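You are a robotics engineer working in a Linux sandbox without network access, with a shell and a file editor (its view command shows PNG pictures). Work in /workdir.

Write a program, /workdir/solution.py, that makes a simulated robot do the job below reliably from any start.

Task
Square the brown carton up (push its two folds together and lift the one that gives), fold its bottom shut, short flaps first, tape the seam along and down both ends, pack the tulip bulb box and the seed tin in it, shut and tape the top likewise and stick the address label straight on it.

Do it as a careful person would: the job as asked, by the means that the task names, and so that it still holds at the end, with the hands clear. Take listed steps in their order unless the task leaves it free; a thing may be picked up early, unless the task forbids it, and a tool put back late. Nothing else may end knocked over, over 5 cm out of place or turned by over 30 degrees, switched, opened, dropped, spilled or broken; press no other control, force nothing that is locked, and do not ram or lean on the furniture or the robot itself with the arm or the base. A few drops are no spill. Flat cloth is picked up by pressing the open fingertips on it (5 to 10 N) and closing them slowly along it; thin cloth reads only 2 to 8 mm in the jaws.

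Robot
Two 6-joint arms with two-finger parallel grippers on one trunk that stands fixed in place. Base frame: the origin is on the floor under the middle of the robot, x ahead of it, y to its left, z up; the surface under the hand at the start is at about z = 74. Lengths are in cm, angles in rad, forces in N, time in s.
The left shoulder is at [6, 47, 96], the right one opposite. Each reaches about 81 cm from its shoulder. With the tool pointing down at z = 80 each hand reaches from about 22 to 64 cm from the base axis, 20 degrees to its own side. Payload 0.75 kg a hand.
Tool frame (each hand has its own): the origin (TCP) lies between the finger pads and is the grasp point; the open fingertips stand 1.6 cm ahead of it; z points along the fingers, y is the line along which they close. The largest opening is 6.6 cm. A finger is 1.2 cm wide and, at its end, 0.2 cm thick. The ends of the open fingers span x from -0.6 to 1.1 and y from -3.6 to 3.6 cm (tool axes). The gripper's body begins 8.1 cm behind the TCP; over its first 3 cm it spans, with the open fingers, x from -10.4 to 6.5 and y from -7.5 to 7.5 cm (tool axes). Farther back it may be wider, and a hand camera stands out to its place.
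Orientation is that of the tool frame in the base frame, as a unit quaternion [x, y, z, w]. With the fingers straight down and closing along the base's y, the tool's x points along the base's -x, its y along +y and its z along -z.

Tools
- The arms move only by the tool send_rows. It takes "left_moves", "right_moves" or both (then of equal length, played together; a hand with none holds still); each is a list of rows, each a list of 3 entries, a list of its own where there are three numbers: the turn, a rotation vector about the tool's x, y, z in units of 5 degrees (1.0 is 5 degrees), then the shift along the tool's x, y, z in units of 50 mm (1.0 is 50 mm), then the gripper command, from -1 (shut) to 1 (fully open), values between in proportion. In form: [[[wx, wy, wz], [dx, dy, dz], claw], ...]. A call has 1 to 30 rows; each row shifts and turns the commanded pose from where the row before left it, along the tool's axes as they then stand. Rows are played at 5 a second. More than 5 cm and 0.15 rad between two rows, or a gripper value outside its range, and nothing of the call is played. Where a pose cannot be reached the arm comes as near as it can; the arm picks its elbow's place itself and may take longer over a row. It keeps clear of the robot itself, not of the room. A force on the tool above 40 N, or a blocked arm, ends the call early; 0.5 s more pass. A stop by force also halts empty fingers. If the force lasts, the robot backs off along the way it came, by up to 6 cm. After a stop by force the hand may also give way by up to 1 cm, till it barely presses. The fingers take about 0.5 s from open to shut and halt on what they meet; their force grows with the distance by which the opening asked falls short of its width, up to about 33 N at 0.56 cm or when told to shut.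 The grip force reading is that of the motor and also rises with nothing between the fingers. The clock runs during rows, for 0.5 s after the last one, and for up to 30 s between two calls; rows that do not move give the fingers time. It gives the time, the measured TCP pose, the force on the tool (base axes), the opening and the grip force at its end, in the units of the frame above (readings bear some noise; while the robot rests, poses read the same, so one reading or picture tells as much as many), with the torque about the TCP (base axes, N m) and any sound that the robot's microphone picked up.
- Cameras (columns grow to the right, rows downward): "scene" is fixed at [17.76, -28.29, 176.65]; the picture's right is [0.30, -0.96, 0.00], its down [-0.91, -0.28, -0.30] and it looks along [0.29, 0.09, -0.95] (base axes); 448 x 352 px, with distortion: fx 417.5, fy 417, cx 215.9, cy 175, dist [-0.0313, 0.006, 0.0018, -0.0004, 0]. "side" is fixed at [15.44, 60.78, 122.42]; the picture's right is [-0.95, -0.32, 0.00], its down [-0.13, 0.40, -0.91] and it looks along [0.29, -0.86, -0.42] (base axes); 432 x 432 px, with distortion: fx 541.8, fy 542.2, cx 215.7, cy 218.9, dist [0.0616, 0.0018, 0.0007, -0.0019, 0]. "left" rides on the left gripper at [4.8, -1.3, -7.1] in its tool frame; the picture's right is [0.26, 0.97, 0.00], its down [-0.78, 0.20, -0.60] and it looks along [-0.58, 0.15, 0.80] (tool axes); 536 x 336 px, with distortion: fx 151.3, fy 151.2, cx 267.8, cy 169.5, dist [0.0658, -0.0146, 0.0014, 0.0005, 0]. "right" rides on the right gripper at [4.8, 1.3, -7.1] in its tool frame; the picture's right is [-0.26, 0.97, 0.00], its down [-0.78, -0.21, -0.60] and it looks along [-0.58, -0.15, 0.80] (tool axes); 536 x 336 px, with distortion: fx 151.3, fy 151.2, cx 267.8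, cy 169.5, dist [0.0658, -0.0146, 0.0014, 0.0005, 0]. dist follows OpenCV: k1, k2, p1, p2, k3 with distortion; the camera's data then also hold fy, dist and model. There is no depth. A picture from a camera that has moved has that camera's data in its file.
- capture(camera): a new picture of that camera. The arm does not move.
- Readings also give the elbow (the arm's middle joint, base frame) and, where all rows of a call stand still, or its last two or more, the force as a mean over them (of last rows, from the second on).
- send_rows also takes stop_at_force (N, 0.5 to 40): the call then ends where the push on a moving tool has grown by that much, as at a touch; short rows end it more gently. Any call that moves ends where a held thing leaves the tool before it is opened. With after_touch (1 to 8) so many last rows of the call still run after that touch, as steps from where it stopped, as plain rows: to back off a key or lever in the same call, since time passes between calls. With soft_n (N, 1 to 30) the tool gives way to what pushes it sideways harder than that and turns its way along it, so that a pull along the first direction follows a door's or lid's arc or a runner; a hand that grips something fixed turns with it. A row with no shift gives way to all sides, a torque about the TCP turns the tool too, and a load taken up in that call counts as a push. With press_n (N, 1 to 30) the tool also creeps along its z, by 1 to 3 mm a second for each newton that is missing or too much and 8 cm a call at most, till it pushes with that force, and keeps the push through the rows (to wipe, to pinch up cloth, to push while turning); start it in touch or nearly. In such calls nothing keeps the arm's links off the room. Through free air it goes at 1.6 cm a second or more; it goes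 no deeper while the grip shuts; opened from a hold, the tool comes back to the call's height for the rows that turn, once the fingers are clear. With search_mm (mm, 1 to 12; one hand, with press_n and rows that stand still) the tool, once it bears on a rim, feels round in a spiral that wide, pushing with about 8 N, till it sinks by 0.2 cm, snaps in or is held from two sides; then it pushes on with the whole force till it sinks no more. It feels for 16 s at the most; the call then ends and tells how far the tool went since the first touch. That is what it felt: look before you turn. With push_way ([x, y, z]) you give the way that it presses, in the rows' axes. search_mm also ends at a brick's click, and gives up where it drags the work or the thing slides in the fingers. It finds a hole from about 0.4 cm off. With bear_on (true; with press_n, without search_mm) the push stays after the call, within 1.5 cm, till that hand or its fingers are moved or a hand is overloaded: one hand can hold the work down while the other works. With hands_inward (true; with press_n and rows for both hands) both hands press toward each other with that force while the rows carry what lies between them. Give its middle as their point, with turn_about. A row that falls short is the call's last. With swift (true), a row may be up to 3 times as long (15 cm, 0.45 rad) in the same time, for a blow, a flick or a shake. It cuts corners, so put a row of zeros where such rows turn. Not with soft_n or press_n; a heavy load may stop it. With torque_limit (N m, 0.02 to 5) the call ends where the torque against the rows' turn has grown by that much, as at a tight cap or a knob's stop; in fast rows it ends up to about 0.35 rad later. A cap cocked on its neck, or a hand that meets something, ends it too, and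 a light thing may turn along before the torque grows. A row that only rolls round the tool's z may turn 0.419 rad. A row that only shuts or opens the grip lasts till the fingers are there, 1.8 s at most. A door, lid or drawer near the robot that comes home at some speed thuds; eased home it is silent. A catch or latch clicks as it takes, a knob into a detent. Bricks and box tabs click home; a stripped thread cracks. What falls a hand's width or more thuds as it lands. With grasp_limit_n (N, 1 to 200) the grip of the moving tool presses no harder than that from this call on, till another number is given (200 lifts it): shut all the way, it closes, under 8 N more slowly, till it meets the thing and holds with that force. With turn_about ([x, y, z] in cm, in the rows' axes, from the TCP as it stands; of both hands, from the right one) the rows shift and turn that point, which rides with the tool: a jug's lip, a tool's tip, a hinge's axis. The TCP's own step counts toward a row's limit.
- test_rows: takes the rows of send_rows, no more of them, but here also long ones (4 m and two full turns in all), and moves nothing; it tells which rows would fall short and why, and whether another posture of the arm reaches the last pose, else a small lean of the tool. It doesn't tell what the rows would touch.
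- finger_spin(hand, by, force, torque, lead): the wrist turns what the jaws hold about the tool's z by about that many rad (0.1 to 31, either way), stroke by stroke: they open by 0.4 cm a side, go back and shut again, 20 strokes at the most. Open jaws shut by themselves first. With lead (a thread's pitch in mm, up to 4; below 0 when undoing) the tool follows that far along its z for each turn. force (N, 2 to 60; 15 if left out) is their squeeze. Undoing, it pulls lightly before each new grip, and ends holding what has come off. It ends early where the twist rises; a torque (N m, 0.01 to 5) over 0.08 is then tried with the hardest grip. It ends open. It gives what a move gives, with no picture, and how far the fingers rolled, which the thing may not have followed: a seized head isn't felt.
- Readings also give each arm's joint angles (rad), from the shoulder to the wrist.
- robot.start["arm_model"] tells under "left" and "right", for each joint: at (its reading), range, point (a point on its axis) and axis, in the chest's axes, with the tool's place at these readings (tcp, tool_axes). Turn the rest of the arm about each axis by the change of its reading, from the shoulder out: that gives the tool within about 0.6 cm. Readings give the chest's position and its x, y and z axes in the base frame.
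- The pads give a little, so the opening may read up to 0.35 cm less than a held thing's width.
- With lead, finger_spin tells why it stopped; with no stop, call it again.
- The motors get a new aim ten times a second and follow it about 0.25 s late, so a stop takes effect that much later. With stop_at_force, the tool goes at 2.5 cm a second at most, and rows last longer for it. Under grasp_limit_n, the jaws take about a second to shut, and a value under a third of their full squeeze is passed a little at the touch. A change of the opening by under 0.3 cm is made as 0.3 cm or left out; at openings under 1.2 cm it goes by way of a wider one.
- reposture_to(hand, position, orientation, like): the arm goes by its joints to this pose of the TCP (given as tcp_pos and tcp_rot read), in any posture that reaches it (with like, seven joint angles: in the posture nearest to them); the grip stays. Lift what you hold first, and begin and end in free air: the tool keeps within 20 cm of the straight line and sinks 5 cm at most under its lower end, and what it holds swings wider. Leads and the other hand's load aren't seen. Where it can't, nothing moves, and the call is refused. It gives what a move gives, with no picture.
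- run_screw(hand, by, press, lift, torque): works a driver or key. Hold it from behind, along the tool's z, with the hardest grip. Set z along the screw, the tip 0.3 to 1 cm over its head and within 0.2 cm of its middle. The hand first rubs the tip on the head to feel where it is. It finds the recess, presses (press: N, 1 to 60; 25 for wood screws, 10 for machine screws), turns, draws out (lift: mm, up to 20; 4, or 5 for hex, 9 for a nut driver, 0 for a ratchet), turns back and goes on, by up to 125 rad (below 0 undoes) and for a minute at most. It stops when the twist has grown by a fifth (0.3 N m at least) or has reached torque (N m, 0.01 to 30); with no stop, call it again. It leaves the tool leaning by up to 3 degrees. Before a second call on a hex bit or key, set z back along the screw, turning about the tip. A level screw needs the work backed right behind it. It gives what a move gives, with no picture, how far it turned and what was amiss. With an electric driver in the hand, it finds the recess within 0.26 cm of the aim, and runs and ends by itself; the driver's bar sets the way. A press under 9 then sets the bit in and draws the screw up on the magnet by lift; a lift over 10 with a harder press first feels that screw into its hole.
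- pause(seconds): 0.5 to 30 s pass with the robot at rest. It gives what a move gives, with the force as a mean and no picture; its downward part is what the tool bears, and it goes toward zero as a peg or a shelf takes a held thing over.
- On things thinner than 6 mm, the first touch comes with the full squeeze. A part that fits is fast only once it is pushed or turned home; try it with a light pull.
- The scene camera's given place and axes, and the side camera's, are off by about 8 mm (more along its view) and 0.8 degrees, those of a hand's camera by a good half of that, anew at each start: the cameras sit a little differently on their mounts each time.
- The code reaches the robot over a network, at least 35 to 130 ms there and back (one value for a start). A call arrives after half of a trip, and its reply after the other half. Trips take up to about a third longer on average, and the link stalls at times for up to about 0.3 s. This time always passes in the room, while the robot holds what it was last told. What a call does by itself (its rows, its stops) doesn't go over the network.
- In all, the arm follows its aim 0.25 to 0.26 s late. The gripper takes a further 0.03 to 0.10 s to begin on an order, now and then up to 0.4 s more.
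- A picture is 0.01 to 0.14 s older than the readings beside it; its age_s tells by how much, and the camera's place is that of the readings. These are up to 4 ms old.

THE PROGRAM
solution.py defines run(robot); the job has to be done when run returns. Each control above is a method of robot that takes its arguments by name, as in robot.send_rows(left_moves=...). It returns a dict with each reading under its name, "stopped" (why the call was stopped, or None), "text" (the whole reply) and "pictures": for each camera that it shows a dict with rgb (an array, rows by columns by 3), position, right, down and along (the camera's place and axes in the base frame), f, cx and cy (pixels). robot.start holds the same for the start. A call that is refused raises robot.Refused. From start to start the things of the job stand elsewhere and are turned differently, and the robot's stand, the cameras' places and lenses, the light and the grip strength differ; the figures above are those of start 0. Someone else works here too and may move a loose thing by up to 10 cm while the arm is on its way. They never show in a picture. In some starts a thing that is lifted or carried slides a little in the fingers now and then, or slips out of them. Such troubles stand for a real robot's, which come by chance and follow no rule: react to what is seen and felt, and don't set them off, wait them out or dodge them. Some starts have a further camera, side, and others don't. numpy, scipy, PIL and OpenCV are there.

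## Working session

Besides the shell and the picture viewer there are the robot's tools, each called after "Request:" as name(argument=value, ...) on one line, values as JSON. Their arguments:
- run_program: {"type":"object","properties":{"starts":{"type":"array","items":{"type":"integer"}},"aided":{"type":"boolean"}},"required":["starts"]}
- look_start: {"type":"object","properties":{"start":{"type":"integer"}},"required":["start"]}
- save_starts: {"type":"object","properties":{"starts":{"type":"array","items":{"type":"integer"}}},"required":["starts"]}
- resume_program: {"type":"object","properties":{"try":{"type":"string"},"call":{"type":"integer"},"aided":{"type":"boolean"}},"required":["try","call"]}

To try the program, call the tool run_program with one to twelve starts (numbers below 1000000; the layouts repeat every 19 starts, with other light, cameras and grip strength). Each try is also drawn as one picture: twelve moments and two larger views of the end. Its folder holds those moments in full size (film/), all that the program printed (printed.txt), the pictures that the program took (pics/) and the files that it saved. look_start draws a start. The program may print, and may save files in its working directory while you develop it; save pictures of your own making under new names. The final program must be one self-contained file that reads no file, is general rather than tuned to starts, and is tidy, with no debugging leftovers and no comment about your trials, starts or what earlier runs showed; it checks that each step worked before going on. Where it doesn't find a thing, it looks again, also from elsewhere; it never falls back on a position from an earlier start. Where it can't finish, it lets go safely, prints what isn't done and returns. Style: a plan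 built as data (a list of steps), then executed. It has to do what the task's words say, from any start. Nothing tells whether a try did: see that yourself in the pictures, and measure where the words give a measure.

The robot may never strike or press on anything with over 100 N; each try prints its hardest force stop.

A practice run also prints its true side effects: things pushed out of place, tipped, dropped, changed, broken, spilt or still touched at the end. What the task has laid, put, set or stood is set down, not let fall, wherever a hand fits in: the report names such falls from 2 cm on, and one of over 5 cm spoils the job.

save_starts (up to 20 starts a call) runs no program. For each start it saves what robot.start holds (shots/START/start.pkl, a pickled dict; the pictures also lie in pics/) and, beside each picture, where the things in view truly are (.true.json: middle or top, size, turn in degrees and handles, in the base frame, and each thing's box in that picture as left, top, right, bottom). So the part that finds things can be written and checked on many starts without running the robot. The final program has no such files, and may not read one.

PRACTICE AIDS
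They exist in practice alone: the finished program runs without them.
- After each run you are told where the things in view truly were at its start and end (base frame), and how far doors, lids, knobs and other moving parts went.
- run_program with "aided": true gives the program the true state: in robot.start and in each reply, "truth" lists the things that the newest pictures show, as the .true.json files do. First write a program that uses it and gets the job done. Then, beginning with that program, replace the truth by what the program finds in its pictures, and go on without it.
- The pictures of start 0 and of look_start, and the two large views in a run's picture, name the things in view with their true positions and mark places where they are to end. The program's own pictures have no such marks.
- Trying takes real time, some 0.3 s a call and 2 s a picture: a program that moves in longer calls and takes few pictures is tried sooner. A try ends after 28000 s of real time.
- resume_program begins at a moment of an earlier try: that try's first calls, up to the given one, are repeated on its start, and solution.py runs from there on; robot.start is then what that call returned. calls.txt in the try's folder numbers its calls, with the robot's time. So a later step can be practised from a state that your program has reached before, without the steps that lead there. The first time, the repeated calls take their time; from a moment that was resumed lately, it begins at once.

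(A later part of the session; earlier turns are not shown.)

```bash
cd /workdir && cat src/85_steps.py
```

```text
# ---------------------------------------------------------------- the steps and their checks

def calibrate(job):
    job.rig.park()
    views = job.eyes.survey("left") + job.eyes.survey("right")
    expect(len(views) > 5, "the hand cameras did not make out the table")
    misfit = job.eyes.calibrate(views)
    job.trace("misfit", misfit)
    for hand in HANDS:
        expect(sum(view[0] == hand and m < 60 for view, m in zip(views, misfit)) > 3, f"the {hand} views disagree")


def take_stock(job):
    job.find_label()
    job.find_table()
    job.find_gun()
    job.find_lying_carton()
    for item in (TULIPS, TIN):
        job.find_item(item)
    job.places = {"gun": job.gun, "flat": lying_place(job),
                  "bottom": standing_place(job, ON_FLAPS, standing_needs(ON_FLAPS), 67.5, 12),
                  "packing": standing_place(job, ON_BOTTOM, standing_needs(ON_BOTTOM)[:1], 59, 24),
                  "top": standing_place(job, ON_BOTTOM, standing_needs(ON_BOTTOM), 66.5, 12)}
    job.trace("places")


def clear_way(job, item):
    room = working_room(job)
    if item_strain(job, item, job.find_item(item), room) > 0.1:
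        move_item(job, item, waiting_place(job, item, room))
        expect(item_strain(job, item, job.find_item(item), room) < 1, f"the {item.name} is still in the way")


def place_carton(job):
    def off():
        return max(norm(job.flat.at(s) - goal.at(s)) for s in (0, FLAT))

    def good():
        return off() < 1.5 or off() < 4 and lying_strain(job, job.flat) < lying_strain(job, goal) + 1 + 2 * job.attempt

    goal = job.places["flat"]
    job.find_lying_carton()
    if not good():
        slide_carton(job, goal)
        job.find_lying_carton()
        expect(good(), "the flat carton did not come along")


def open_carton(job):
    job.find_lying_carton()
    if job.angle < 12:
        place_carton(job)
        crack_carton(job, 24 + 3 * min(job.attempt, 3), (0.32, 0.38, 0.26, 0.45)[job.attempt % 4])
        job.find_lying_carton()
    expect(job.angle >= 12, "the fold did not give")


def square_carton(job):
    job.find_lying_carton()
    overbend_carton(job, best_shift(job, job.flat, lying_needs()[-1], pinch_needs(85))[1])
    job.find_lying_carton()
    expect(72 < job.angle < 105, "the carton is not square")


def raise_carton(job):
    job.find_lying_carton()
    goal, top = job.places["bottom"], top_wall(job.flat, job.angle)

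    def dislike(way):
        leeway = job.rig.right.posture(to_near_flap(top, *way) + standing_up(top, goal, *way))[0]
        return needs[way].strain(job, job.flat) + way[0] / 10 + abs(way[1]) / 50 + shortfall(20 * (leeway - 0.1))

    needs = pinch_needs(job.angle)
    way = sorted(needs, key=dislike)[job.attempt]
    job.trace("pinch", way, dislike(way))
    stand_carton(job, goal, *way)
    job.find_box(job.box, OPEN)


def bring_carton(job, stage, within=2):
    """Shift the carton till it stands at its place for a stage; on a new try, aim past that by what was missing."""
    goal = job.places[stage]
    shift = tow_carton if stage == "bottom" and job.flaps != SHUT else shift_carton
    for attempt in range(4):
        job.find_box(job.box, job.flaps)
        off = max(norm(goal.p - job.box.p), abs(goal.yaw - job.box.yaw) / 3)
        if off < within + max(attempt - 1, 0):
            return
        expect(attempt < 3, "the carton did not come along")
        shift(job, goal.toward(job.box, -0.7 * (attempt > 0 and off < 4)))


def fold_short_flaps(job, stage):
    bring_carton(job, stage, 3)
    crease_short_flaps(job)
    job.rig.park()
    job.find_box(job.box, CREASED)


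def fold_first_long_flap(job, stage):
    bring_carton(job, stage, 3.5)
    if job.flaps == AJAR:
        catch_far_flap(job)
    else:
        pin_short_flaps(job)
        job.trace("box")
        fold_far_flap(job)
    job.trace("box")


def fold_second_long_flap(job):
    holding, job.holding, job.flaps = job.holding, None, AJAR
    if holding != across_seam:
        fold_near_flap(job, 0 if holding else 6)
        job.trace("box")
        hand_over_flaps(job)
        job.rig.park("right")
    job.find_box(job.box, SHUT, lookouts=())
    job.holding = across_seam


def fetch_gun(job):
    job.find_box(job.box, SHUT, lookouts=())
    job.find_gun()
    take_gun(job)


def tape_seam(job):
    rig, strip = job.rig, Strip(job)
    strip.start()
    strip.run_along()
    strip.finish()
    rig.move(left=[shifted(rig.left.target, by) for by in (3 * Z, job.box.way(-10, 8, 14))], push={"left": 0 * Z})
    job.holding = None
    rig.park("left")


def put_gun_back(job):
    def at_home():
        job.find_gun()
        return job.gun_roll == 0 and norm(job.gun.at(9) - home.at(9)) < 4 and abs(wrap(job.gun.yaw - home.yaw)) < 25

    home = job.places["gun"]
    if not job.held and not at_home():
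        job.rig.left.grip = 1
        job.rig.fly(left=shifted(across_seam(job.box), 3 * Z))
        take_gun(job)
        job.rig.park("left")
    if job.held:
        return_gun(job)
    expect(at_home(), "the tape gun is out of place")
    job.find_box(job.box, SHUT)


def turn_carton(job):
    bring_carton(job, "bottom", 3.5 - 2.5 * job.attempt)
    turn_over(job)
    job.find_box(job.box, OPEN)


def pack_item(job, item):
    def contents():
        return job.bright_area(job.box.moved(z=-3), LONG - 0.5, WIDE - 0.5)

    def inside():
        job.find_box(job.box, OPEN)
        return (contents() > job.filled + item.length * item.width / 3
                or box_block(job.box).distance(job.find_item(item).p, level=True) < 0)

    if not inside():
        pack(job, item)
        expect(inside(), f"the {item.name} is not in the carton")
    job.filled = contents()


def clear_feeder(job):
    job.find_label()
    job.places["labelling"] = labelling_place(job)
    job.trace("az", job.places["labelling"].p - job.box.p)
    bring_carton(job, "labelling", 1.8)


def fetch_label(job):
    job.find_label()
    grips = label_grips(job)
    take_label(job, *min(grips, key=lambda grip: label_strain(job.box, *grips[grip])))
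    job.trace("az", job.label_grip)
    ahead = Place(tip_of(job.rig.left.pose), job.box.yaw).moved(4, 0, -2)
    expect(job.bright_area(ahead, 3, 4) > 8, "the label is not in the fingers")


def label_carton(job):
    stick_label(job)
    job.find_box(job.box, SHUT)
    label, _ = job.find("label", lambda picture: locate([picture], label_shape, job.box.moved(t=LABEL_SIDE)), 0.5)
    expect(abs(label.yaw - job.box.yaw) < 10, "the label is not straight")


Step = namedtuple("Step", "what action details tries back", defaults=((), 1, 0))  # back: steps to repeat before a new try

PLAN = [
    Step("calibrate the arms", calibrate, tries=2),
    Step("find the things", take_stock, tries=2),
    Step("stand the tulip bulb box out of the way", clear_way, (TULIPS,), 4),
    Step("stand the seed tin out of the way", clear_way, (TIN,), 4),
    Step("slide the flat carton to where there is room", place_carton, tries=4),
    Step("push the folds together and lift one", open_carton, tries=8),
    Step("square the carton up", square_carton, tries=3),
    Step("stand the carton bottom up", raise_carton, tries=3),
    Step("fold the bottom's short flaps", fold_short_flaps, ("bottom",), 2),
    Step("fold the bottom's far long flap", fold_first_long_flap, ("bottom",), 4),
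    Step("fold the bottom's near long flap", fold_second_long_flap, tries=3, back=1),
    Step("take the tape gun", fetch_gun, tries=4),
    Step("tape the bottom", tape_seam, tries=3, back=2),
    Step("put the tape gun back", put_gun_back, tries=4),
    Step("turn the carton over", turn_carton, tries=2),
    Step("pack the tulip bulb box", pack_item, (TULIPS,), 3),
    Step("pack the seed tin", pack_item, (TIN,), 3),
    Step("slide the carton to where both arms reach it", bring_carton, ("top",), 2),
    Step("fold the top's short flaps", fold_short_flaps, ("top",), 2),
    Step("fold the top's far long flap", fold_first_long_flap, ("top",), 4),
    Step("fold the top's near long flap", fold_second_long_flap, tries=3, back=1),
    Step("take the tape gun again", fetch_gun, tries=4),
    Step("tape the top", tape_seam, tries=3, back=2),
    Step("put the tape gun back again", put_gun_back, tries=4),
    Step("make room at the label feeder", clear_feeder, tries=2),
    Step("peel the label off the feeder", fetch_label, tries=3),
    Step("stick the label on", label_carton),
]


def back_off(rig, arm):
    """Take the load off the fingers, whether they squeeze or spread, and draw them back."""
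    if arm.grip < grip_for(arm.width - 0.15):
        rig.jaws(**{arm.hand: 1})
    elif grip_for(arm.width) < arm.grip < 1:
        rig.jaws(**{arm.hand: grip_for(arm.width / 2)})
    back = shifted(arm.target, 2 * Z - 5 * arm.target.R[:, 2])
    if not arm.parked and arm.leeway(arm.goal, [arm.target, back]) > 0:
        rig.move(**{arm.hand: back}, step=1.5)


def let_go(job, hands):
    """Stop pushing, lay the gun down and take the hands clear; tell whether that worked."""
    rig = job.rig
    for _ in range(3):
        try:
            if job.held and rig.right.width > 1.5:
                return_gun(job)
            job.held = None
            rig.right.bear()
            rig.play({hand: [rig.arms[hand].q] * 3 for hand in hands}, push=dict.fromkeys(hands, 0 * Z))
            for hand in hands:
                back_off(rig, rig.arms[hand])
            rig.park(*hands)
            return True
        except Trouble as trouble:
            print(f"Trouble with letting go: {trouble}")
    return False


def carry_out(job, plan, done=0):
    """Work through the plan; give the number of steps done."""
    failures = [0] * len(plan)
    while done < len(plan):
        step, job.attempt = plan[done], failures[done]
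        job.trace("step", done)
        try:
            step.action(job, *step.details)
            done += 1
        except Trouble as trouble:
            print(f"Trouble with '{step.what}': {trouble}")
            failures[done] += 1
            if not let_go(job, HANDS[bool(job.holding):]) or failures[done] == step.tries:
                let_go(job, HANDS)
                break
            done -= step.back
    return done


def run(robot):
    done = carry_out(Job(robot), PLAN)
    if done < len(PLAN):
        print("Not done:", "; ".join(step.what for step in PLAN[done:]))
    else:
        print("The carton is packed, taped and labelled.")
```

```bash
cd /workdir && cat src/80_plan.py src/70_pack.py
```

```text
# ---------------------------------------------------------------- finding room for each stage

HAND_BODY = np.vstack([cuboid((-1.3, 1.3), np.linspace(-7.5, 7.5, 5), (-9.8, -7.5)),
                       cuboid((-10.6, -6), (-2.3, 0, 2.3), (-14, -10)),
                       cuboid(6.5, (-2, 2), -8.3), cuboid(5.3, (-2, 2), -7.2),
                       cuboid((-2.5, 2.5), (-3, 3), (-22, -18, -14))])


def hand_points(poses, width=6.6):
    fingers = [cuboid(both_ways(0.6 + 0.28 * back), both_ways(width / 2 + 0.2 + 0.33 * back), FINGERTIP - back)
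               for back in (0, 3, 6)]
    return np.vstack([np.vstack([HAND_BODY, *fingers]) @ pose.R.T + pose.p for pose in poses])


def sheet(s, t, z):
    """Points all over a level rectangle with these ends."""
    return cuboid(*[np.linspace(*ends, int((ends[1] - ends[0]) / 3.5) + 2) for ends in (s, t)], z)


def shortfall(*margins):
    return sum(min(margin, 0) ** 2 for margin in margins)


class Need:
    """What a stage needs, in the carton's frame: free room, table underfoot, and hands in reach."""

    def __init__(self, room, feet=None, width=6.6, taping=False, **poses):
        self.room = np.vstack([room, *[hand_points(path, width) for path in poses.values()]])
        self.feet, self.taping, self.poses = feet, taping, poses

    def strain(self, job, place):
        points = place.world(self.room) + Z
        points = points[points[:, 2] < TABLE + 16]
        gaps = vec(*[block.distance(points).min(initial=9) for block in job.fixtures(not self.taping)])
        margins = [*2 * (gaps - 1.5), *5 * (gaps - 0.9)]
        for hand, path in self.poses.items():
            path = [place.pose(pose) for pose in path]
            reach = [norm(pose.p - HAND * pose.R[:, 2] - SHOULDER[hand]) for pose in path]
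            bend = min((abs(q[4]) for pose in path for q in postures(hand, pose)), default=1)
            margins += [58.5 - max(reach), (min(reach) - 20) / 2, 15 * (bend - 0.27)]
        if self.feet is not None:
            margins.append(job.inland(place.world(self.feet)).min() / 2)
        return shortfall(*margins)


@cache
def lying_needs():
    """For sliding the flat carton, for cracking it, for raising its walls, and for leaning them over."""
    across = both_ways(HIGH + FLAP - 1)
    feet, body = cuboid((0, 2 * LONG), both_ways(HIGH + 4), 0), sheet((1, FLAT - 1), across, 0.5)
    leaning = np.vstack([sheet((-z, 2 * LONG), both_ways(HIGH + FLAP + 0.5), z) for z in (0, 4, 7.5, 11)])
    stops = [behind_left_fold(ORIGIN, s, 0, angle) for s, angle in product((-3, 0), (0, 100))]
    return (Need(body),
            Need(body, feet, 0, left=[at_left_fold(ORIGIN, s, 0) for s in (1, -2)],
                 right=[at_right_fold(ORIGIN, 1, z) for z in (0, 10)]),
            Need(body, left=stops, right=[shifted(astride_fold(ORIGIN, 15, 0), 2.2 * X)]),
            Need(leaning, feet, left=stops, right=[astride_fold(ORIGIN, 135)]))


@cache
def pinch_needs(angle):
    """For each direction from which the right hand can pinch the near flap, the most level first."""
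    top = top_wall(ORIGIN, angle)
    return {way: Need(top.p, right=to_near_flap(top, *way)[1:]) for way in product((13, 18, 23), (0, -15, -30))}


@cache
def standing_needs(level):
    """With the upper creases at level: for setting the carton down, for folding its flaps, and for taping them."""
    low, turned, slack = TABLE - level, *((0, 2) if level == ON_FLAPS else (180, 1))
    body = sheet(both_ways(LONG + slack), both_ways(WIDE + slack), (low + 2, low + 5))
    feet = cuboid(both_ways(LONG + 2 * slack - 4), both_ways(WIDE + 2 * slack - 4), 0)
    left, right = ([at_ends(ORIGIN.moved(z=-HIGH - 1.3 * cos(turned)), way * turned, 3, turned / 10)[hand] for way in (1.0, -1.0)]
                   for hand in HANDS)
    holds = [across_seam(ORIGIN), beside_seam(ORIGIN)]
    stages = (-15, 3, -5), (-15, -5, 0), (13, -4.5, -90), (17, -3, -42)
    gun = np.vstack([drum(12.4, 2.5, (-2.5, 2.5), 5.5), cuboid((-6, 0, 6), (-1.2, 1.2), (-1.7, 1.7)),
                     cuboid((22, 24.7), (-4.5, 2), (-3, 0, 3))])
    return (Need(body, feet, left=left, right=right + [ORIGIN.tool(0, WIDE, 5, 90, 87, -90)] * (level == ON_FLAPS)),
            Need(Z, left=[at_short_flap(ORIGIN, -1, 100, -25, 25), at_far_flap(ORIGIN, 90), *holds]),
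            Need(np.vstack([gun @ pose.R.T + pose.p for pose in (gun_over(ORIGIN, *stage) for stage in stages)]), taping=True,
                 right=[with_gun(held_pose(*HELD), ORIGIN, *stage) for stage in stages]))


def standing_place(job, level, needs, distance, slew):
    """A free place at about that distance from the left shoulder, with the seam pointing to it within slew."""
    rated = []
    for az, farther, yaw in product(range(-76, -51), (-6, -4.5, -3, -2, -1, 0, 1, 2), range(-slew, 13, 4)):
        place = Place((*(SHOULDER["left"] + (distance + farther) * heading(az))[:2], level), az + yaw)
        dislike = ((az + 61) / 10) ** 2 + (farther / (1.5 if farther > 0 else 4)) ** 2 + (1.2 * yaw / slew) ** 2
        rated.append((sum(need.strain(job, place) for need in needs) + dislike, place))
    return min(rated, key=lambda r: r[0])[1]


def best_shift(job, flat, leaning, pinches):
    """The strain and the shift of the best place, right of flat, to lean the walls over and pinch the flap."""
    return min((leaning.strain(job, flat.moved(shift)) + shift / 15
                + min(need.strain(job, flat.moved(shift)) + (pitch - 13) / 10 for (pitch, _), need in pinches.items()), shift)
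               for shift in (0, 4, 8, 12))


def opening_strain(job, flat):
    """How ill suited a place is for opening the carton; the right arm pushes hard only on a line near its shoulder."""
    _, cracking, raising, _ = lying_needs()
    return (cracking.strain(job, flat) + raising.strain(job, flat)
            + shortfall((18 - abs(flat.yaw + 88)) / 4, (40 + flat.local(SHOULDER["right"])[1]) / 3))


def lying_strain(job, flat):
    return opening_strain(job, flat) + best_shift(job, flat, lying_needs()[-1], pinch_needs(85))[0]


def lying_place(job):
    """Where to square the carton: where it lies, unless there is too little room or reach there."""
    start, sliding = job.flat, lying_needs()[0]

    def effort(place):
        return norm(place.at(FLAT / 2) - start.at(FLAT / 2)) / 10 + abs(place.yaw - start.yaw) / 8 + (place is not start)

    places = [start] + [Place((x, y, TABLE), start.yaw + yaw) for x, y, yaw in
                        product(range(26, 51, 2), range(-18, 7, 2), range(-24, 25, 6))]
    places.sort(key=lambda place: effort(place) + opening_strain(job, place))
    return min(places[:60], key=lambda place: effort(place) + lying_strain(job, place)
               + sum(sliding.strain(job, start.toward(place, share)) for share in (0.3, 0.6)))


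def label_grips(job):
    """For each azimuth and pitch of the left fingers at the label: the room that they need, and their drawback."""
    grips = {}
    for az, pitch in product((-20, -30, -10, -40), (12, 20, 28)):
        way = to_label(job, az, pitch)
        room = hand_points(way[1:5], 3.3)
        grips[az, pitch] = room, (abs(az + 20) / 20 + (pitch - 12) / 8 + shortfall(
            2 * (STAND.distance(room).min() - 0.7), 20 * (job.rig.left.posture(way)[0] - 0.1)))
    return grips


def label_strain(box, room, drawback):
    return drawback + shortfall(box_block(box).distance(room).min() - 1.5)


def labelling_place(job):
    """Where the shut carton leaves the left hand room at the feeder."""
    ends = at_ends(ORIGIN.moved(z=1.3 - HIGH), 180, 3, 18)
    need = Need(sheet(both_ways(LONG), both_ways(WIDE), -5), cuboid(both_ways(LONG - 3), both_ways(WIDE - 3), 0),
                left=[ends["left"], at_label(ORIGIN.moved(t=LABEL_SIDE), -20, pitch=26)], right=[ends["right"]])
    grips = label_grips(job).values()

    def cost(place):
        way = norm(place.p - job.box.p)
        return min(label_strain(place, *grip) for grip in grips) + (way > 0) * (1 + way / 10 + need.strain(job, place))

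    return min((Place(job.box.p + (x, y, 0), job.box.yaw) for x, y in product(range(-6, 9, 2), range(0, -25, -2))), key=cost)


def working_room(job):
    """Points that the carton and the hands will sweep in the stages still to come before packing."""
    points = [job.places["bottom"].world(need.room) for need in standing_needs(ON_FLAPS)]
    points += [job.places["packing"].world(standing_needs(ON_BOTTOM)[0].room)]
    sliding, cracking, raising, leaning = lying_needs()
    flat = job.places["flat"]
    shift = best_shift(job, flat, leaning, pinch_needs(85))[1]
    points += [job.flat.toward(flat, share).world(sliding.room) for share in (0, 0.5)]
    points += [flat.world(cracking.room), flat.world(raising.room), flat.moved(shift).world(leaning.room)]
    points = np.vstack(points)
    return points[points[:, 2] < TABLE + 11]


def item_strain(job, item, place, room, margin=0):
    """How badly an item at place is in the way, or out of easy reach."""
    reach = norm((place.p - SHOULDER["left"])[:2])
    beside = box_block(job.places["packing"]).distance(place.world(cuboid(0, both_ways(4 * item.oblong), 0)), level=True).min()
    return shortfall(item_block(item, place).distance(room).min() - 2 - margin, beside - 6.5 - margin, 57 - margin - reach, (reach - 24) / 2)


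def footprint(item, place):
    return place.world(sheet(both_ways(item.length / 2), both_ways(item.width / 2), 1))


def crowding(points, blocks):
    return shortfall(*[2 * (block.distance(points, level=True).min() - 3) for block in blocks])


def waiting_places(job, item, room, blocks):
    """The best free places on the table for an item, each with its cost."""
    start, rated = job.items[item], []
    for x, y, yaw in product(range(20, 60, 2), range(0, 44, 2), range(-90, 90, 30) if item.oblong else [0]):
        place = Place((x, y, TABLE), start.yaw * item.oblong + yaw)
        points = footprint(item, place)
        footing = job.inland(points).min() - 2
        if footing > -1:
            rated.append((item_strain(job, item, place, room, 1) + item_strain(job, item, place, room, 4) / 20
                          + norm(place.p - start.p) / 20 + abs(yaw) / 120 + shortfall(2 * footing) + crowding(points, blocks), place))
    return sorted(rated, key=lambda r: r[0])[:60]


def waiting_place(job, item, room):
    """Where an item can wait, leaving a place for the other one if that has to move as well."""
    other = TIN if item == TULIPS else TULIPS
    ours = waiting_places(job, item, room, [*job.fixtures(), item_block(other, job.items[other])])
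    moves = item_strain(job, other, job.items[other], room) > 0.1
    theirs = [(cost, footprint(other, place)) for cost, place in waiting_places(job, other, room, job.fixtures())] if moves else []
    return min(ours, key=lambda r: r[0] + min(
        (cost + crowding(points, [item_block(item, r[1])]) for cost, points in theirs), default=0))[1]


# ---------------------------------------------------------------- turning over

def at_ends(axis, angle, off=0, steeper=0):
    """Both hands at the end walls, on the axis that the carton has been turned about by angle."""
    return {hand: tip(axis.at(side * (LONG + CARD / 2 + off)),
                      turn(axis.way(1), angle + lead) @ aim(axis.yaw + 90 + 90 * side, pitch * cos(angle + lead), 180))
            for hand, side, pitch, lead in (("left", -1, 15 + steeper, np.copysign(15, angle)), ("right", 1, 20 + steeper / 2, 0))}


def turn_over(job):
    """Squeeze the end walls between the open fingertips, level with the centre of mass, and roll both hands."""
    rig, goal = job.rig, job.places["packing"]
    start, end = job.box.moved(z=-HIGH - 1.3), goal.moved(z=-HIGH + 1.3)
    high = [Place((*place.p[:2], 98), place.yaw) for place in (start, end)]
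    turning = [(high[0].toward(high[1], angle / 180), angle) for angle in range(0, 181, 20)]
    stages = [(start.moved(z=14), 0, 4), (start, 0, 2), (start, 0), *turning, (end.moved(z=6), 180),
              (end.moved(z=1.5), 180), (end, 180), (end, 180, 2, 10), (end.moved(z=18), 180, 5, 10)]

    def hands(way, part=slice(None)):
        return {hand: [at_ends(axis, way * angle, *more)[hand] for axis, angle, *more in stages[part]] for hand in HANDS}

    way = max((1.0, -1.0), key=lambda w: min(rig.arms[hand].posture(path)[0] for hand, path in hands(w).items()))

    def go(first, last, squeeze=17, lift=0.5, **options):
        axis = stages[first][0]
        rig.move(**hands(way, slice(first, last)), **options,
                 push={"left": axis.way(squeeze, 0, lift), "right": axis.way(-squeeze, 0, lift)})

    rig.left.grip = rig.right.grip = 1
    rig.fly(**hands(way))
    go(1, 2, 0, 0)
    rig.settle(*HANDS)
    go(2, 3, 0, 0, step=0.6)
    rig.press(rows=4, left=start.way(17), right=start.way(-17))
    go(3, 4, step=2)
    job.trace("box")
    go(4, 7)
    go(7, 10)
    go(10, -4, step=2)
    job.trace("box")
    go(-4, -3, step=0.6)
    job.trace("box")
    go(-3, -2, lift=0, step=0.4, hold=1)
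    rig.press(rows=3, left=0 * Z, right=0 * Z)
    go(-2, None, 0, 0, step=2)
    rig.park()
    job.box = goal


def tow_carton(job, goal):
    """Take the carton along by its near flap; till its bottom is taped, a squeeze would fold it up."""
    rig, start = job.rig, job.box
    stages = (0, 10), (0, 2), (0, 2.8), (0.5, 2.8), (1, 2.8), (1, 1.9), (1, 10)
    path = best_way(rig.right, ([start.toward(goal, share).tool(0, -WIDE, z, 90, pitch, roll) for share, z in stages]
                                for pitch, roll in product((88, 75), (-90, 90))))
    rig.right.grip = 0.4
    rig.fly(right=path)
    rig.settle("right")
    rig.move(right=path[1], step=1.5)
    rig.jaws(rows=6, limit=200, right=-1)
    rig.move(right=path[2:-1], step=1, swing=0.05, hold=1)
    job.trace("box")
    rig.jaws(right=0)
    rig.move(right=path[-1])
    rig.park()
    job.box = goal


def shift_carton(job, goal):
    """Squeeze the end walls and take the carton to a place, just clear of the table."""
    rig, weight = job.rig, 1 + sum(item.weight for item, place in job.items.items() if place.p[2] > TABLE)
    start, end = (place.moved(z=1.3 - HIGH) for place in (job.box, goal))
    steeper = 5 if goal.p[2] == ON_FLAPS else 18

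    def hands(*stages):
        return {hand: [at_ends(axis.moved(z=up), 180, off, steeper)[hand] for axis, up, off in stages] for hand in HANDS}

    rig.left.grip = rig.right.grip = 1
    rig.fly(**hands((start, 12, 3), (start, 0, 0), (end, 0, 0), (end, 12, 3)))
    rig.move(**hands((start, 0, 2)))
    rig.settle(*HANDS, within=0.25)
    rig.move(step=0.8, **hands((start, 0, 0)))
    rig.press(rows=3, left=start.way(13), right=start.way(-13))
    for share, up in ((0, 1), (0.5, 1), (1, 1), (1, -0.1)):
        axis = start.toward(end, share)
        rig.move(step=1.2 if up > 0 else 0.4, hold=1, **hands((axis, up, 0)),
                 push={"left": axis.way(13, 0, up * weight / 2), "right": axis.way(-13, 0, up * weight / 2)})
    job.trace("box")
    rig.press(left=0 * Z, right=0 * Z)
    rig.move(**hands((end, 0, 3), (end, 12, 4)))
    rig.park()
    job.box = goal


# ---------------------------------------------------------------- carrying the tulip box and the tin

def best_way(arm, ways, onward=False, clear=lambda way: 9):
    """Of several paths, the first that keeps well off the joint limits and is clear, or else the best; onward: from where the arm is."""
    rated = []
    for way in ways:
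        leeway = arm.leeway(arm.goal, [arm.target, *way]) if onward else arm.posture(way)[0]
        rated.append((min(leeway, 0.12 * (clear(way) - 1)), way))
        if rated[-1][0] > 0.12:
            break
    return max(rated, key=lambda r: r[0])[1]


def over_item(item, place, up=0, tilt=0, lean=0):
    """The TCP pose at the top of an item that tilts toward the shoulder; the fingers also lean along the item."""
    R = turn(np.cross(heading(azimuth(place.p - SHOULDER["left"])), Z), tilt)
    return Pose(place.at(z=up) + (item.height - 0.02 * lean) * R[:, 2], R @ aim(place.yaw, 90 - lean))


def grasps(item, place):
    """The item's place, turned to each way in which the fingers can take it."""
    outward = azimuth(place.p - SHOULDER["left"])
    if item.oblong:
        return sorted((place, place.moved(yaw=180)), key=lambda turned: abs(wrap(turned.yaw - outward)))
    return [Place(place.p, outward + by) for by in (0, 45, -45, 90, -90, 135, -135)]


def carry(job, item, ways):
    """Take an item by its top along the best of ways(place): over it, at it, ..., just over its goal, at its goal."""
    rig, place = job.rig, job.items[item]
    path = best_way(rig.left, ways(place), clear=lambda way: job.clearance(hand_points(way[:2] + way[-1:] * (not job.box)), item))
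    job.trace("az", job.clearance(hand_points(path[:2]), item))
    rig.left.grip = 1
    rig.fly(left=path)
    rig.move(left=shifted(path[1], 4 * Z))
    rig.settle("left")
    job.confirm_item(item)
    rig.move(left=path[1], step=1)
    rig.jaws(rows=6, limit=15, left=-1)
    job.trace("item", item)
    if abs(rig.left.width - item.width) > 0.8:
        raise Trouble(f"the fingers missed the {item.name}")
    rig.move(left=path[2:-3], step=2.5, push={"left": item.weight * Z})
    rig.settle("left", within=0.25)
    rig.move(left=path[-3], step=1.5)
    for by in ((0, 0), (0.7, 0), (0.3, 0.8), (0.3, -0.8), (-0.7, 0)):  # a little aside where it comes to bear too high
        above, down = (shifted(pose, job.places["packing"].way(*by)) for pose in path[-2:])
        rig.move(left=above, step=1.5)
        rig.settle("left", within=0.25)
        rig.move(left=down, step=0.7, hold=1)
        job.trace("item", item)
        if rig.left.pose.p[2] < down.p[2] + 1:
            break
    rig.left.push, rig.left.trim = 0 * Z, np.zeros(6)
    rig.jaws(left=grip_for(item.width + 0.9))
    rig.move(left=path[:-5:-1][1:], step=2)
    rig.park()


def move_item(job, item, goal):
    """Stand an item elsewhere on the table."""
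    def ways(place):
        for lean, start, turned in product((0, 12, 22, 32, 42), grasps(item, place), (0, 180)):
            if lean == 0 or abs(wrap(start.yaw - azimuth(place.p - SHOULDER["left"]))) < 90:
                end = Place(goal.p, start.yaw + wrap(goal.yaw - start.yaw, 180) * item.oblong + turned)
                yield [over_item(item, at, up, lean=lean) for at, up in (
                    (start, 8), (start, -0.2), (start, 9.5), (start.toward(end, 0.5), 10),
                    (end, 9.5), (end, 6), (end, 1.5), (end, -0.2))]

    carry(job, item, ways)
    job.items[item] = goal


def pack(job, item):
    """Stand an item in the carton, with the hand turned so that its rail passes between the flaps."""
    box, floor = job.box, -2 * HIGH + 1.5 * CARD
    spot, turned, tilt, lean = item.stowage

    def ways(place):
        for start, yaw in product(grasps(item, place), (turned, -turned)):
            t = 8.6 * sin(lean) * sin(yaw)
            inside = [over_item(item, box.moved(s, t, floor, yaw), *stage, lean) for s, *stage in (
                (-3.5, 19.5, 12 + lean / 2), (min(spot - 0.7, -2), 9, 7), (spot, 3.2, tilt), (spot, 0, tilt))]
            yield [over_item(item, start, *stage, lean) for stage in ((8, 0), (-0.2, 0), (8, 2), (19.5, 12))] + inside

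    carry(job, item, ways)
    job.items[item] = box.moved(spot, 0, floor, turned)
```

```bash
cd /workdir && cat src/45_job.py src/20_rig.py
```

```text
# ---------------------------------------------------------------- finding the things

LOOKOUT = {"left": tip(vec(24, 14, 108), aim(-25, 78)), "right": tip(vec(26, -38, 108), aim(0, 78))}
ALL_ROUND = range(-180, 180, 10)
# Angles of an end's flaps: near, far, left and right.
OPEN, CREASED, STRAINED, AJAR, SHUT = (0, 0, 0, 0), (0, 0, 53, 53), (0, 12, 80, 80), (5, 50, 85, 85), (90, 90, 90, 90)
HELD = 34, 0, 0.2, 0.5, 0, 0  # how the gun mostly hangs in the pinch


def held_pose(angle, along, across, up, roll, yaw):
    """The gun in the tool's frame, swung by angle from the fingers' line."""
    R = turn(Y, angle - 90) @ rot(rad(vec(roll, 0, yaw)))
    return Pose(R @ vec(along, across, up), R)


class Job:
    """The robot and what is known of the things on its table."""

    def __init__(self, robot):
        self.rig = Rig(robot)
        self.eyes = Eyes(self.rig)
        self.attempt = 0  # of the step at hand
        self.table = self.leaflet = self.label = self.gun = None
        self.flat, self.angle = None, 0  # the lying carton's left fold, and how far it is raised
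        self.box, self.flaps = None, OPEN  # the middle of the standing carton's upper creases, and the flaps there
        self.gun_roll = 0  # other than 0 where the gun has fallen
        self.held, self.slant = None, 0  # the gun in the right hand, and its angle to the fingers
        self.holding = None  # how the left hand holds the flaps down
        self.items, self.filled = {}, 0  # where the items are, and how much of the carton's floor they cover
        self.places = {}  # where the carton is to be for each stage, and where the gun belongs
        self.label_grip = None  # azimuth and pitch of the fingers that hold the label

    def views(self, lookouts=HANDS):
        """The scene camera's picture, then those of the hands, raised over the table."""
        yield self.eyes.look()
        for hand in lookouts:
            self.rig.arms[hand].grip = 1
            self.rig.fly(**{hand: LOOKOUT[hand]})
            self.rig.stay(hand, rows=2)
            picture = self.eyes.look(hand)
            self.rig.park(hand)
            yield picture

    def find(self, name, seek, needed, lookouts=HANDS):
        for picture in self.views(lookouts):
            place, extras, match = seek(picture)
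            self.report(name, place, extras, match, picture)
            if match >= needed:
                return place, extras
        raise Trouble(f"the {name} is not to be seen")

    def fixtures(self, with_gun=True):
        return [STAND, *self.leaflet, *feeder_blocks(self.label), *(gun_blocks(self.gun) if with_gun else ())]

    def clearance(self, points, aim_at=None):
        """The gap between points and all things but the one that is aimed at."""
        blocks = self.fixtures(aim_at is not self.gun)
        blocks += [item_block(item, place) for item, place in self.items.items() if item is not aim_at]
        blocks += [box_block(self.box, FLAP * (self.flaps != SHUT))] if self.box else []
        return min(block.distance(points).min() for block in blocks)

    def find_table(self):
        """The table's outline, and the leaflet that leans at its back."""
        picture, grid = self.eyes.look(), floor_grid()
        wood = morph(morph(is_green(picture.sample(picture.log, grid)), cv2.MORPH_CLOSE, 3), cv2.MORPH_OPEN, 7)
        if wood.sum() * CELL**2 < 1500:
            raise Trouble("the table is not to be seen")
        self.table = ConvexHull(grid[wood, :2]).equations
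        pale = (picture.sample(picture.shades["pale"], grid) > 0) & (self.inland(grid) > 0)
        for block in feeder_blocks(self.label):
            pale &= block.distance(grid, level=True) > 5
        sheet, self.leaflet = largest(morph(pale, cv2.MORPH_CLOSE, 3)), []
        if sheet.sum() * CELL**2 > 130:
            middle, (s, t), yaw = cv2.minAreaRect(grid[sheet, :2].astype(np.float32))
            self.leaflet = [Block(Place(vec(*middle, TABLE) + 0.5 * z * X, yaw), both_ways(s / 2), both_ways(t / 2), (0, z + 4))
                            for z in (0, 4, 8, 12)]

    def inland(self, points):
        """How far within the table's outline points lie."""
        return -(points[..., :2] @ self.table[:, :2].T + self.table[:, 2]).max(-1)

    def find_label(self):
        def barred(points):
            return box_block(self.box).distance(points, level=True) < 2 if self.box else False

        self.label, _ = self.find("label", lambda picture: locate(
            [picture], label_shape, search(picture, feeder_shape(), LABEL_LEVEL, ALL_ROUND, barred)), 0.55)

    def find_gun(self):
        def seek(picture):
            found = [(locate([picture], lambda: gun_shape(roll), search(picture, gun_shape(roll)[:2], GUN_LEVEL, ALL_ROUND)), roll)
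                     for roll in ((0, 90, 180) if self.gun else (0,))]
            return max(((place, [roll], match - 0.1 * (roll == 90)) for (place, _, match), roll in found), key=lambda found: found[2])

        self.gun, (self.gun_roll,) = self.find("tape gun", seek, 0.5, ["right"])

    def seek_item(self, picture, item):
        near = [(block, 7) for block in self.leaflet] + [(block, 1) for block in feeder_blocks(self.label)]
        near += [(item_block(TULIPS, self.items[TULIPS]), 1)] if item == TIN else []

        def barred(points):
            return np.any([self.inland(points) < -1, *[block.distance(points, level=True) < by for block, by in near]], 0)

        guesses = [search(picture, item_shape(item), TABLE, range(0, 180, 10) if item.oblong else [0], barred)]
        guesses += [self.items[item]] if item in self.items else []
        return max((locate([picture], lambda: item_shape(item), guess) for guess in guesses), key=lambda found: found[2])

    def find_item(self, item):
        self.items[item], _ = self.find(item.name, lambda picture: self.seek_item(picture, item), 0.6)
        return self.items[item]

    def confirm_item(self, item):
        """Make sure, from the left hand just over it, that an item is still where it was seen."""
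        picture, place = self.eyes.look("left"), self.items[item]
        seen, _, match = locate([picture], lambda: item_shape(item), place)
        self.report(item.name, seen, (), match, picture)
        if match < 0.3 or norm(seen.p - place.p) > 0.9 or item.oblong and abs(seen.yaw - place.yaw) > 8:
            raise Trouble(f"the {item.name} has been moved")

    def bright_area(self, place, *halves):
        """How much of a level rectangle shows paper or metal."""
        picture, points = self.eyes.look(), place.world(cuboid(*[np.arange(-half, half, CELL) for half in halves], 0))
        self.trace("floor", (picture.sample(picture.shades["metal"], points[None]) > 0).sum() * CELL**2)
        return (picture.sample(picture.shades["metal"], points[None]) > 0).sum() * CELL**2

    def find_lying_carton(self):
        """From one side, raised walls can look like a shifted carton; so a fit near what is expected counts for more."""
        angles = (2,) if self.angle < 8 else (2, 15, 23, 33, 48, 68, 87, 105)

        def merit(found):
            place, (angle,), match = found
            return match - (min(0.03 * norm(place.p - self.flat.p) + 0.003 * abs(angle - self.angle), 0.15) if self.flat else 0)

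        def seek(picture):
            return max((locate([picture], tube_shape, search(picture, tube_shape(angle), TABLE, range(-135, -39, 5)),
                               [angle], (3, 3, 10, min(angle / 2, 6))) for angle in angles), key=merit)

        self.flat, (self.angle,) = self.find("lying carton", seek, 0.6)

    def find_box(self, near, flaps, lookouts=HANDS):
        """Look for the standing carton near a place, then all over."""
        level, shut = near.p[2], flaps == SHUT
        bends = [0.1] * 4 if shut else (20 if flaps == AJAR else 1.5, 5 + flaps[1], 3, 3)
        spread = 2, 2, 8, 8 if level == ON_FLAPS and not shut else 1, *bends, 0.12, 0.12
        top = [("card", cuboid(both_ways(LONG), both_ways(WIDE), 0))]

        def seek(picture):
            guesses = near, search(picture, top, level, near.yaw + np.arange(-60, 61, 10))
            return max((locate([picture], lambda *x: box_shape(level, *x), guess, (0, *flaps, 0, 0), spread)
                        for guess in guesses), key=lambda found: found[2])

        self.box, _ = self.find("standing carton", seek, 0.5 if shut else 0.55, lookouts)
        self.flaps = flaps

    def find_gun_in_hand(self):
        """See how far the gun has swung in the pinch, from above and from between the left fingers."""
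        tool, pictures = self.rig.right.pose, [self.eyes.look(), self.eyes.look("left")]
        shape = gun_shape() + [("card", cuboid((21, 24.3), (-2.2, -2), (-2.4, 2.4)))]

        def model(x):
            held = held_pose(*x)
            return [(shade, (corners @ held.R.T + held.p) @ tool.R.T + tool.p) for shade, corners in shape]

        x, match = max((fit(pictures, model, vec(angle, *HELD[1:]), (8, 0.5, 0.2, 0.3, 1.5, 1.5))
                        for angle in range(20, 70, 8)), key=lambda found: found[1])
        self.report("held", None, x, match, pictures[0])
        if match < 0.12:
            raise Trouble("the tape gun is not to be seen in the hand")
        self.hold_gun(held_pose(*x))

    def hold_gun(self, held):
        self.held = held
        self.slant = deg(np.arctan2(held.R[0, 0], held.R[2, 0]))
        self.rig.right.bear(GUN_WEIGHT, *[held.p + held.R @ point for point in (GUN_CENTRE, ROLLER)])


# ---------------------------------------------------------------- moving the arms

PARK = {"left": vec(-0.35, -0.85, 2.25, 0, 1.55, -0.35), "right": vec(-0.8, -0.75, 2.15, 0, 1.55, -0.8)}


def grip_for(width):
    return width / 3.3 - 1


class Arm:
    """One arm: what calibration found out about it, and what it was last told."""

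    def __init__(self, hand, reading):
        self.hand = hand
        self.offset = np.zeros(6)  # true joint angles less their readings
        self.base = np.zeros(3)  # shift of the whole arm
        self.mount = np.zeros(6)  # shift and turn of its camera, in the camera's axes
        self.grip = 1.0
        self.push = np.zeros(3)  # force that the tool is to exert
        self.adrift = True  # in a posture that straight moves may not get out of
        self.bear()
        self.restart(reading)

    def bear(self, weight=0, centre=0 * Z, lever=0 * Z):
        """Note what the hand holds: its weight, and where that and the push act in the tool's frame."""
        self.weight, self.centre, self.lever = weight, centre, lever

    def restart(self, reading):
        """Take up from where the arm has come to rest."""
        self.read(reading)
        self.goal, self.sent = self.q.copy(), forward(self.hand, self.q)
        self.drag, self.trim = np.zeros(6), np.zeros(6)
        self.unsure = True  # of the pose that the robot counts its rows from

    def read(self, reading):
        self.q = np.delete(reading[self.hand + "_joint angles"], 2) * JOINT_SIGN[self.hand]
        self.force, self.moment = vec(*reading[self.hand + "_ft_force"]), 100 * vec(*reading[self.hand + "_moment"])
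        self.width, self.squeeze = reading[self.hand + "_gripper_width"], reading[self.hand + "_finger_force"]

    def true(self, q):
        return shifted(forward(self.hand, q + self.offset), self.base)

    @property
    def pose(self):
        return self.true(self.q)

    @property
    def target(self):
        return self.true(self.goal)

    @property
    def parked(self):
        return np.abs(self.goal - PARK[self.hand]).max() < 0.05

    def solve(self, pose, near):
        q = inverse(self.hand, shifted(pose, -self.base), near + self.offset)
        return None if q is None else q - self.offset

    def leeway(self, q, path):
        """The least room to the joint limits along a path begun in posture q."""
        least = room(q)
        for a, b in zip(path, path[1:]):
            count = int(max(vec(*gap(a, b)) / (3, 0.1))) + 1
            for i in range(1, count + 1):
                before, q = q, self.solve(between(a, b, i / count), q)
                if q is None:
                    return -9.0
                least = min(least, room(q), 0.6 - np.abs(q - before).max())
        return least

    def posture(self, path):
        """The leeway and joint angles of the best posture to begin a path in."""
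        options = [q - self.offset for q in postures(self.hand, shifted(path[0], -self.base))]
        rated = [(self.leeway(q, path), q) for q in options]
        return max(rated, key=lambda r: min(r[0], 0.15) - 0.01 * np.abs(r[1] - self.goal).sum(), default=(-9.0, None))

    def capped(self, push):
        """As much of a push as the soft arm can exert without counting as blocked."""
        lever, lag = jacobian(self.hand, self.goal)[:3], (self.target.p - self.pose.p) @ unit(push)
        return push * np.clip((4.6 - lag) / norm(lever @ (lever.T @ push / 100 / STIFFNESS)), 0, 1)

    def order(self, goal):
        """The pose to command so that the joints get to goal, given friction and the push."""
        self.drag = np.clip(self.drag + (goal - self.goal) / FRICTION.clip(rad(0.2)), -1, 1)
        self.goal = goal
        p, R = forward(self.hand, goal)
        wrench = sum(np.r_[force, skew(R @ at) @ force] for force, at in ((self.push, self.lever), (self.weight * Z, self.centre)))
        give = jacobian(self.hand, goal).T @ wrench / 100 / STIFFNESS
        q = goal - SAG + FRICTION * self.drag + self.trim + give
        return forward(self.hand, np.clip(q, JOINT_LOW + 0.005, JOINT_HIGH - 0.005))

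    def row(self, pose, grip):
        before = self.sent
        self.sent = pose = between(before, pose, 1 / max(1, *vec(*gap(before, pose)) / (4.95, 0.149)))
        spin, shift = rotvec(before.R.T @ pose.R), before.R.T @ (pose.p - before.p)
        return [(spin / rad(5)).tolist(), (shift / 5).tolist(), float(np.clip(grip, -1, 1))]


class Rig:
    """Moves both arms through true poses."""

    def __init__(self, robot):
        self.robot = robot
        self.arms = {hand: Arm(hand, robot.start) for hand in HANDS}
        self.left, self.right = self.arms.values()
        self.heard, self.moves = "", 0

    def note(self, reading, hands):
        """Take in a reply. A stop makes the measured pose the commanded one, also for a resting hand."""
        self.moves += 1
        self.heard += " ".join(re.findall(r"heard: (.*)", reading["text"])) + " "
        resting = {hand: forward(hand, arm.q) for hand, arm in self.arms.items() if hand not in hands}
        for arm in self.arms.values():
            arm.read(reading)
        if reading["stopped"]:
            for hand in hands:
                self.arms[hand].restart(reading)
            for hand, pose in resting.items():
                self.arms[hand].sent, self.arms[hand].unsure = pose, True
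                self.stay(hand)
            raise Stopped(reading["stopped"])

    def send(self, orders, **options):
        """Command equally long lists of (pose, grip); take up again after a row that fell a little short."""
        done, count, misses = 0, min(map(len, orders.values())), 0
        while done < count:
            batch = {hand: orders[hand][done:done + 30] for hand in orders}
            moves = {hand + "_moves": [self.arms[hand].row(*order) for order in batch[hand]] for hand in batch}
            reading = self.robot.send_rows(**moves, **options)
            self.note(reading, batch)
            short = re.findall(r"(left|right) hand out of reach.*?row (\d+)", reading["text"])
            played = min([int(row) for _, row in short] + [30, count - done])
            for hand in batch if short else ():
                self.arms[hand].sent = batch[hand][played - 1][0]
            for hand, _ in short:
                self.arms[hand].sent, self.arms[hand].adrift = forward(hand, self.arms[hand].q), True
            done, misses = done + played, misses + bool(short)
            if misses > 4 or any(gap(self.arms[hand].sent, batch[hand][played - 1][0])[0] > 4 for hand, _ in short):
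                for arm in map(self.arms.get, batch):
                    arm.goal = arm.q.copy()
                raise Stopped(f"the {short[0][0]} hand fell short")

    def play(self, tracks, hold=0, push=None, grip=None, **options):
        """Play equally long lists of joint angles, changing over to the given pushes and grips on the way."""
        arms = [self.arms[hand] for hand in tracks]
        orders, count = {arm.hand: [(arm.sent, arm.grip)] for arm in arms}, len(tracks[arms[0].hand])
        for i in range(count):
            for arm in arms:
                arm.push = arm.push + ((push or {}).get(arm.hand, arm.push) - arm.push) / (count - i)
                arm.grip = arm.grip + ((grip or {}).get(arm.hand, arm.grip) - arm.grip) / (count - i)
            stride = max(np.abs(tracks[arm.hand][i] - arm.goal).max() for arm in arms)
            legs = [(orders[arm.hand][-1][0], arm.order(tracks[arm.hand][i])) for arm in arms]
            parts = int(max(stride / 0.25, *[max(vec(*gap(*leg)) / (4.9, 0.147)) for leg in legs])) + 1
            for arm, leg in zip(arms, legs):
                orders[arm.hand] += [(between(*leg, (k + 1) / parts), arm.grip) for k in range(parts)]
        self.send({hand: rows[1:] + rows[-1:] * hold for hand, rows in orders.items()}, **options)

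    def move(self, step=3.0, swing=0.11, left=None, right=None, **options):
        """Go straight through a pose or list of poses, by step cm and swing rad a row at most."""
        paths = {hand: [self.arms[hand].target] + ([path] if isinstance(path, Pose) else list(path))
                 for hand, path in zip(HANDS, (left, right)) if path is not None}
        tracks = {hand: [self.arms[hand].goal] for hand in paths}
        for i in range(min(map(len, paths.values())) - 1):
            count = int(max(max(vec(*gap(*path[i:i + 2])) / (step, swing)) for path in paths.values()) + 0.999)
            for hand, path in paths.items():
                for k in range(max(count, 1)):
                    q = self.arms[hand].solve(between(*path[i:i + 2], (k + 1) / max(count, 1)), tracks[hand][-1])
                    if room(q) < -0.16:
                        raise Trouble(f"the {hand} hand cannot reach {path[i + 1].p.round()}")
                    tracks[hand].append(q)
        self.play({hand: track[1:] for hand, track in tracks.items()}, **options)

    def swing(self, **goals):
        """Go by the joints to these angles."""
        tracks = {}
        for hand, q in goals.items():
            arm = self.arms[hand]
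            arm.trim = np.zeros(6)
            if arm.adrift or q[4] * arm.goal[4] < 0:
                self.reposture(arm, q)
            else:
                tracks[hand] = (arm.goal, q)
        if tracks:
            count = 1
            for hand, (a, b) in tracks.items():
                way = [forward(hand, q) for q in np.linspace(a, b, 9)]
                need = [8 * max(vec(*gap(*leg)) / (4.4, 0.135)) for leg in zip(way, way[1:])]
                count = max(count, int(max(*need, np.abs(b - a).max() / 0.2)) + 1)
            self.play({hand: np.linspace(a, b, count + 1)[1:] for hand, (a, b) in tracks.items()})

    def reposture(self, arm, q):
        arm.sent = arm.order(q)
        for _ in range(3):
            try:
                reading = self.robot.reposture_to(
                    hand=arm.hand, position=arm.sent.p.tolist(),
                    orientation=Rotation.from_matrix(arm.sent.R).as_quat().tolist(),
                    like=np.insert(q * JOINT_SIGN[arm.hand], 2, 0).tolist())
            except self.robot.Refused:
                continue
            arm.adrift = arm.unsure = False
            return self.note(reading, [arm.hand])
        arm.restart(self.robot.pause(seconds=0.5))
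        raise Trouble(f"the {arm.hand} arm cannot change its posture")

    def fly(self, **paths):
        """Go by the joints to the first pose of each path, in a posture that can follow the rest."""
        goals = {}
        for hand, path in paths.items():
            path = [path] if isinstance(path, Pose) else list(path)
            leeway, goals[hand] = self.arms[hand].posture(path)
            if leeway < -0.16:
                raise Trouble(f"the {hand} hand cannot work at {path[0].p.round()}")
        self.vault(**goals)

    def vault(self, **goals):
        """Go to these joint angles by way of a safe height."""
        for stage in ({hand: raised(hand, self.arms[hand].goal) for hand in goals},
                      {hand: raised(hand, q) for hand, q in goals.items()}, goals):
            self.swing(**{hand: q for hand, q in stage.items() if np.abs(q - self.arms[hand].goal).max() > 0.03})

    def park(self, *hands):
        self.vault(**{hand: PARK[hand] for hand in hands or HANDS})
        for hand in hands or HANDS:
            if self.arms[hand].unsure:
                self.reposture(self.arms[hand], PARK[hand])

    def touch(self, hand, goal, force=5):
        """Feel the way toward goal; tell whether the tool met something."""
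        try:
            self.move(step=0.25, stop_at_force=force, **{hand: goal})
        except Stopped:
            return True
        return False

    def stay(self, *hands, rows=1, **options):
        self.play({hand: [self.arms[hand].goal] * rows for hand in hands}, **options)

    def press(self, rows=2, **pushes):
        self.stay(*pushes, rows=rows, push=pushes)

    def jaws(self, rows=3, limit=None, **grips):
        for hand, grip in grips.items():
            self.arms[hand].grip = grip
        self.stay(*grips, rows=rows, **({} if limit is None else {"grasp_limit_n": limit}))

    def settle(self, *hands, within=0.15, tries=3):
        """In free air, take out what friction has left of the last move."""
        for _ in range(tries):
            off = [hand for hand in hands if gap(self.arms[hand].pose, self.arms[hand].target)[0] > within]
            if not off:
                return
            for arm in map(self.arms.get, off):
                error = arm.goal - arm.q
                way = np.where(np.abs(error) > rad(0.08), np.sign(error), 0)
                arm.drag = np.where(way != 0, way, arm.drag)
                arm.trim = np.clip(arm.trim + 0.8 * error * np.abs(way), -rad(1.5), rad(1.5))
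            self.stay(*off, rows=2)
```

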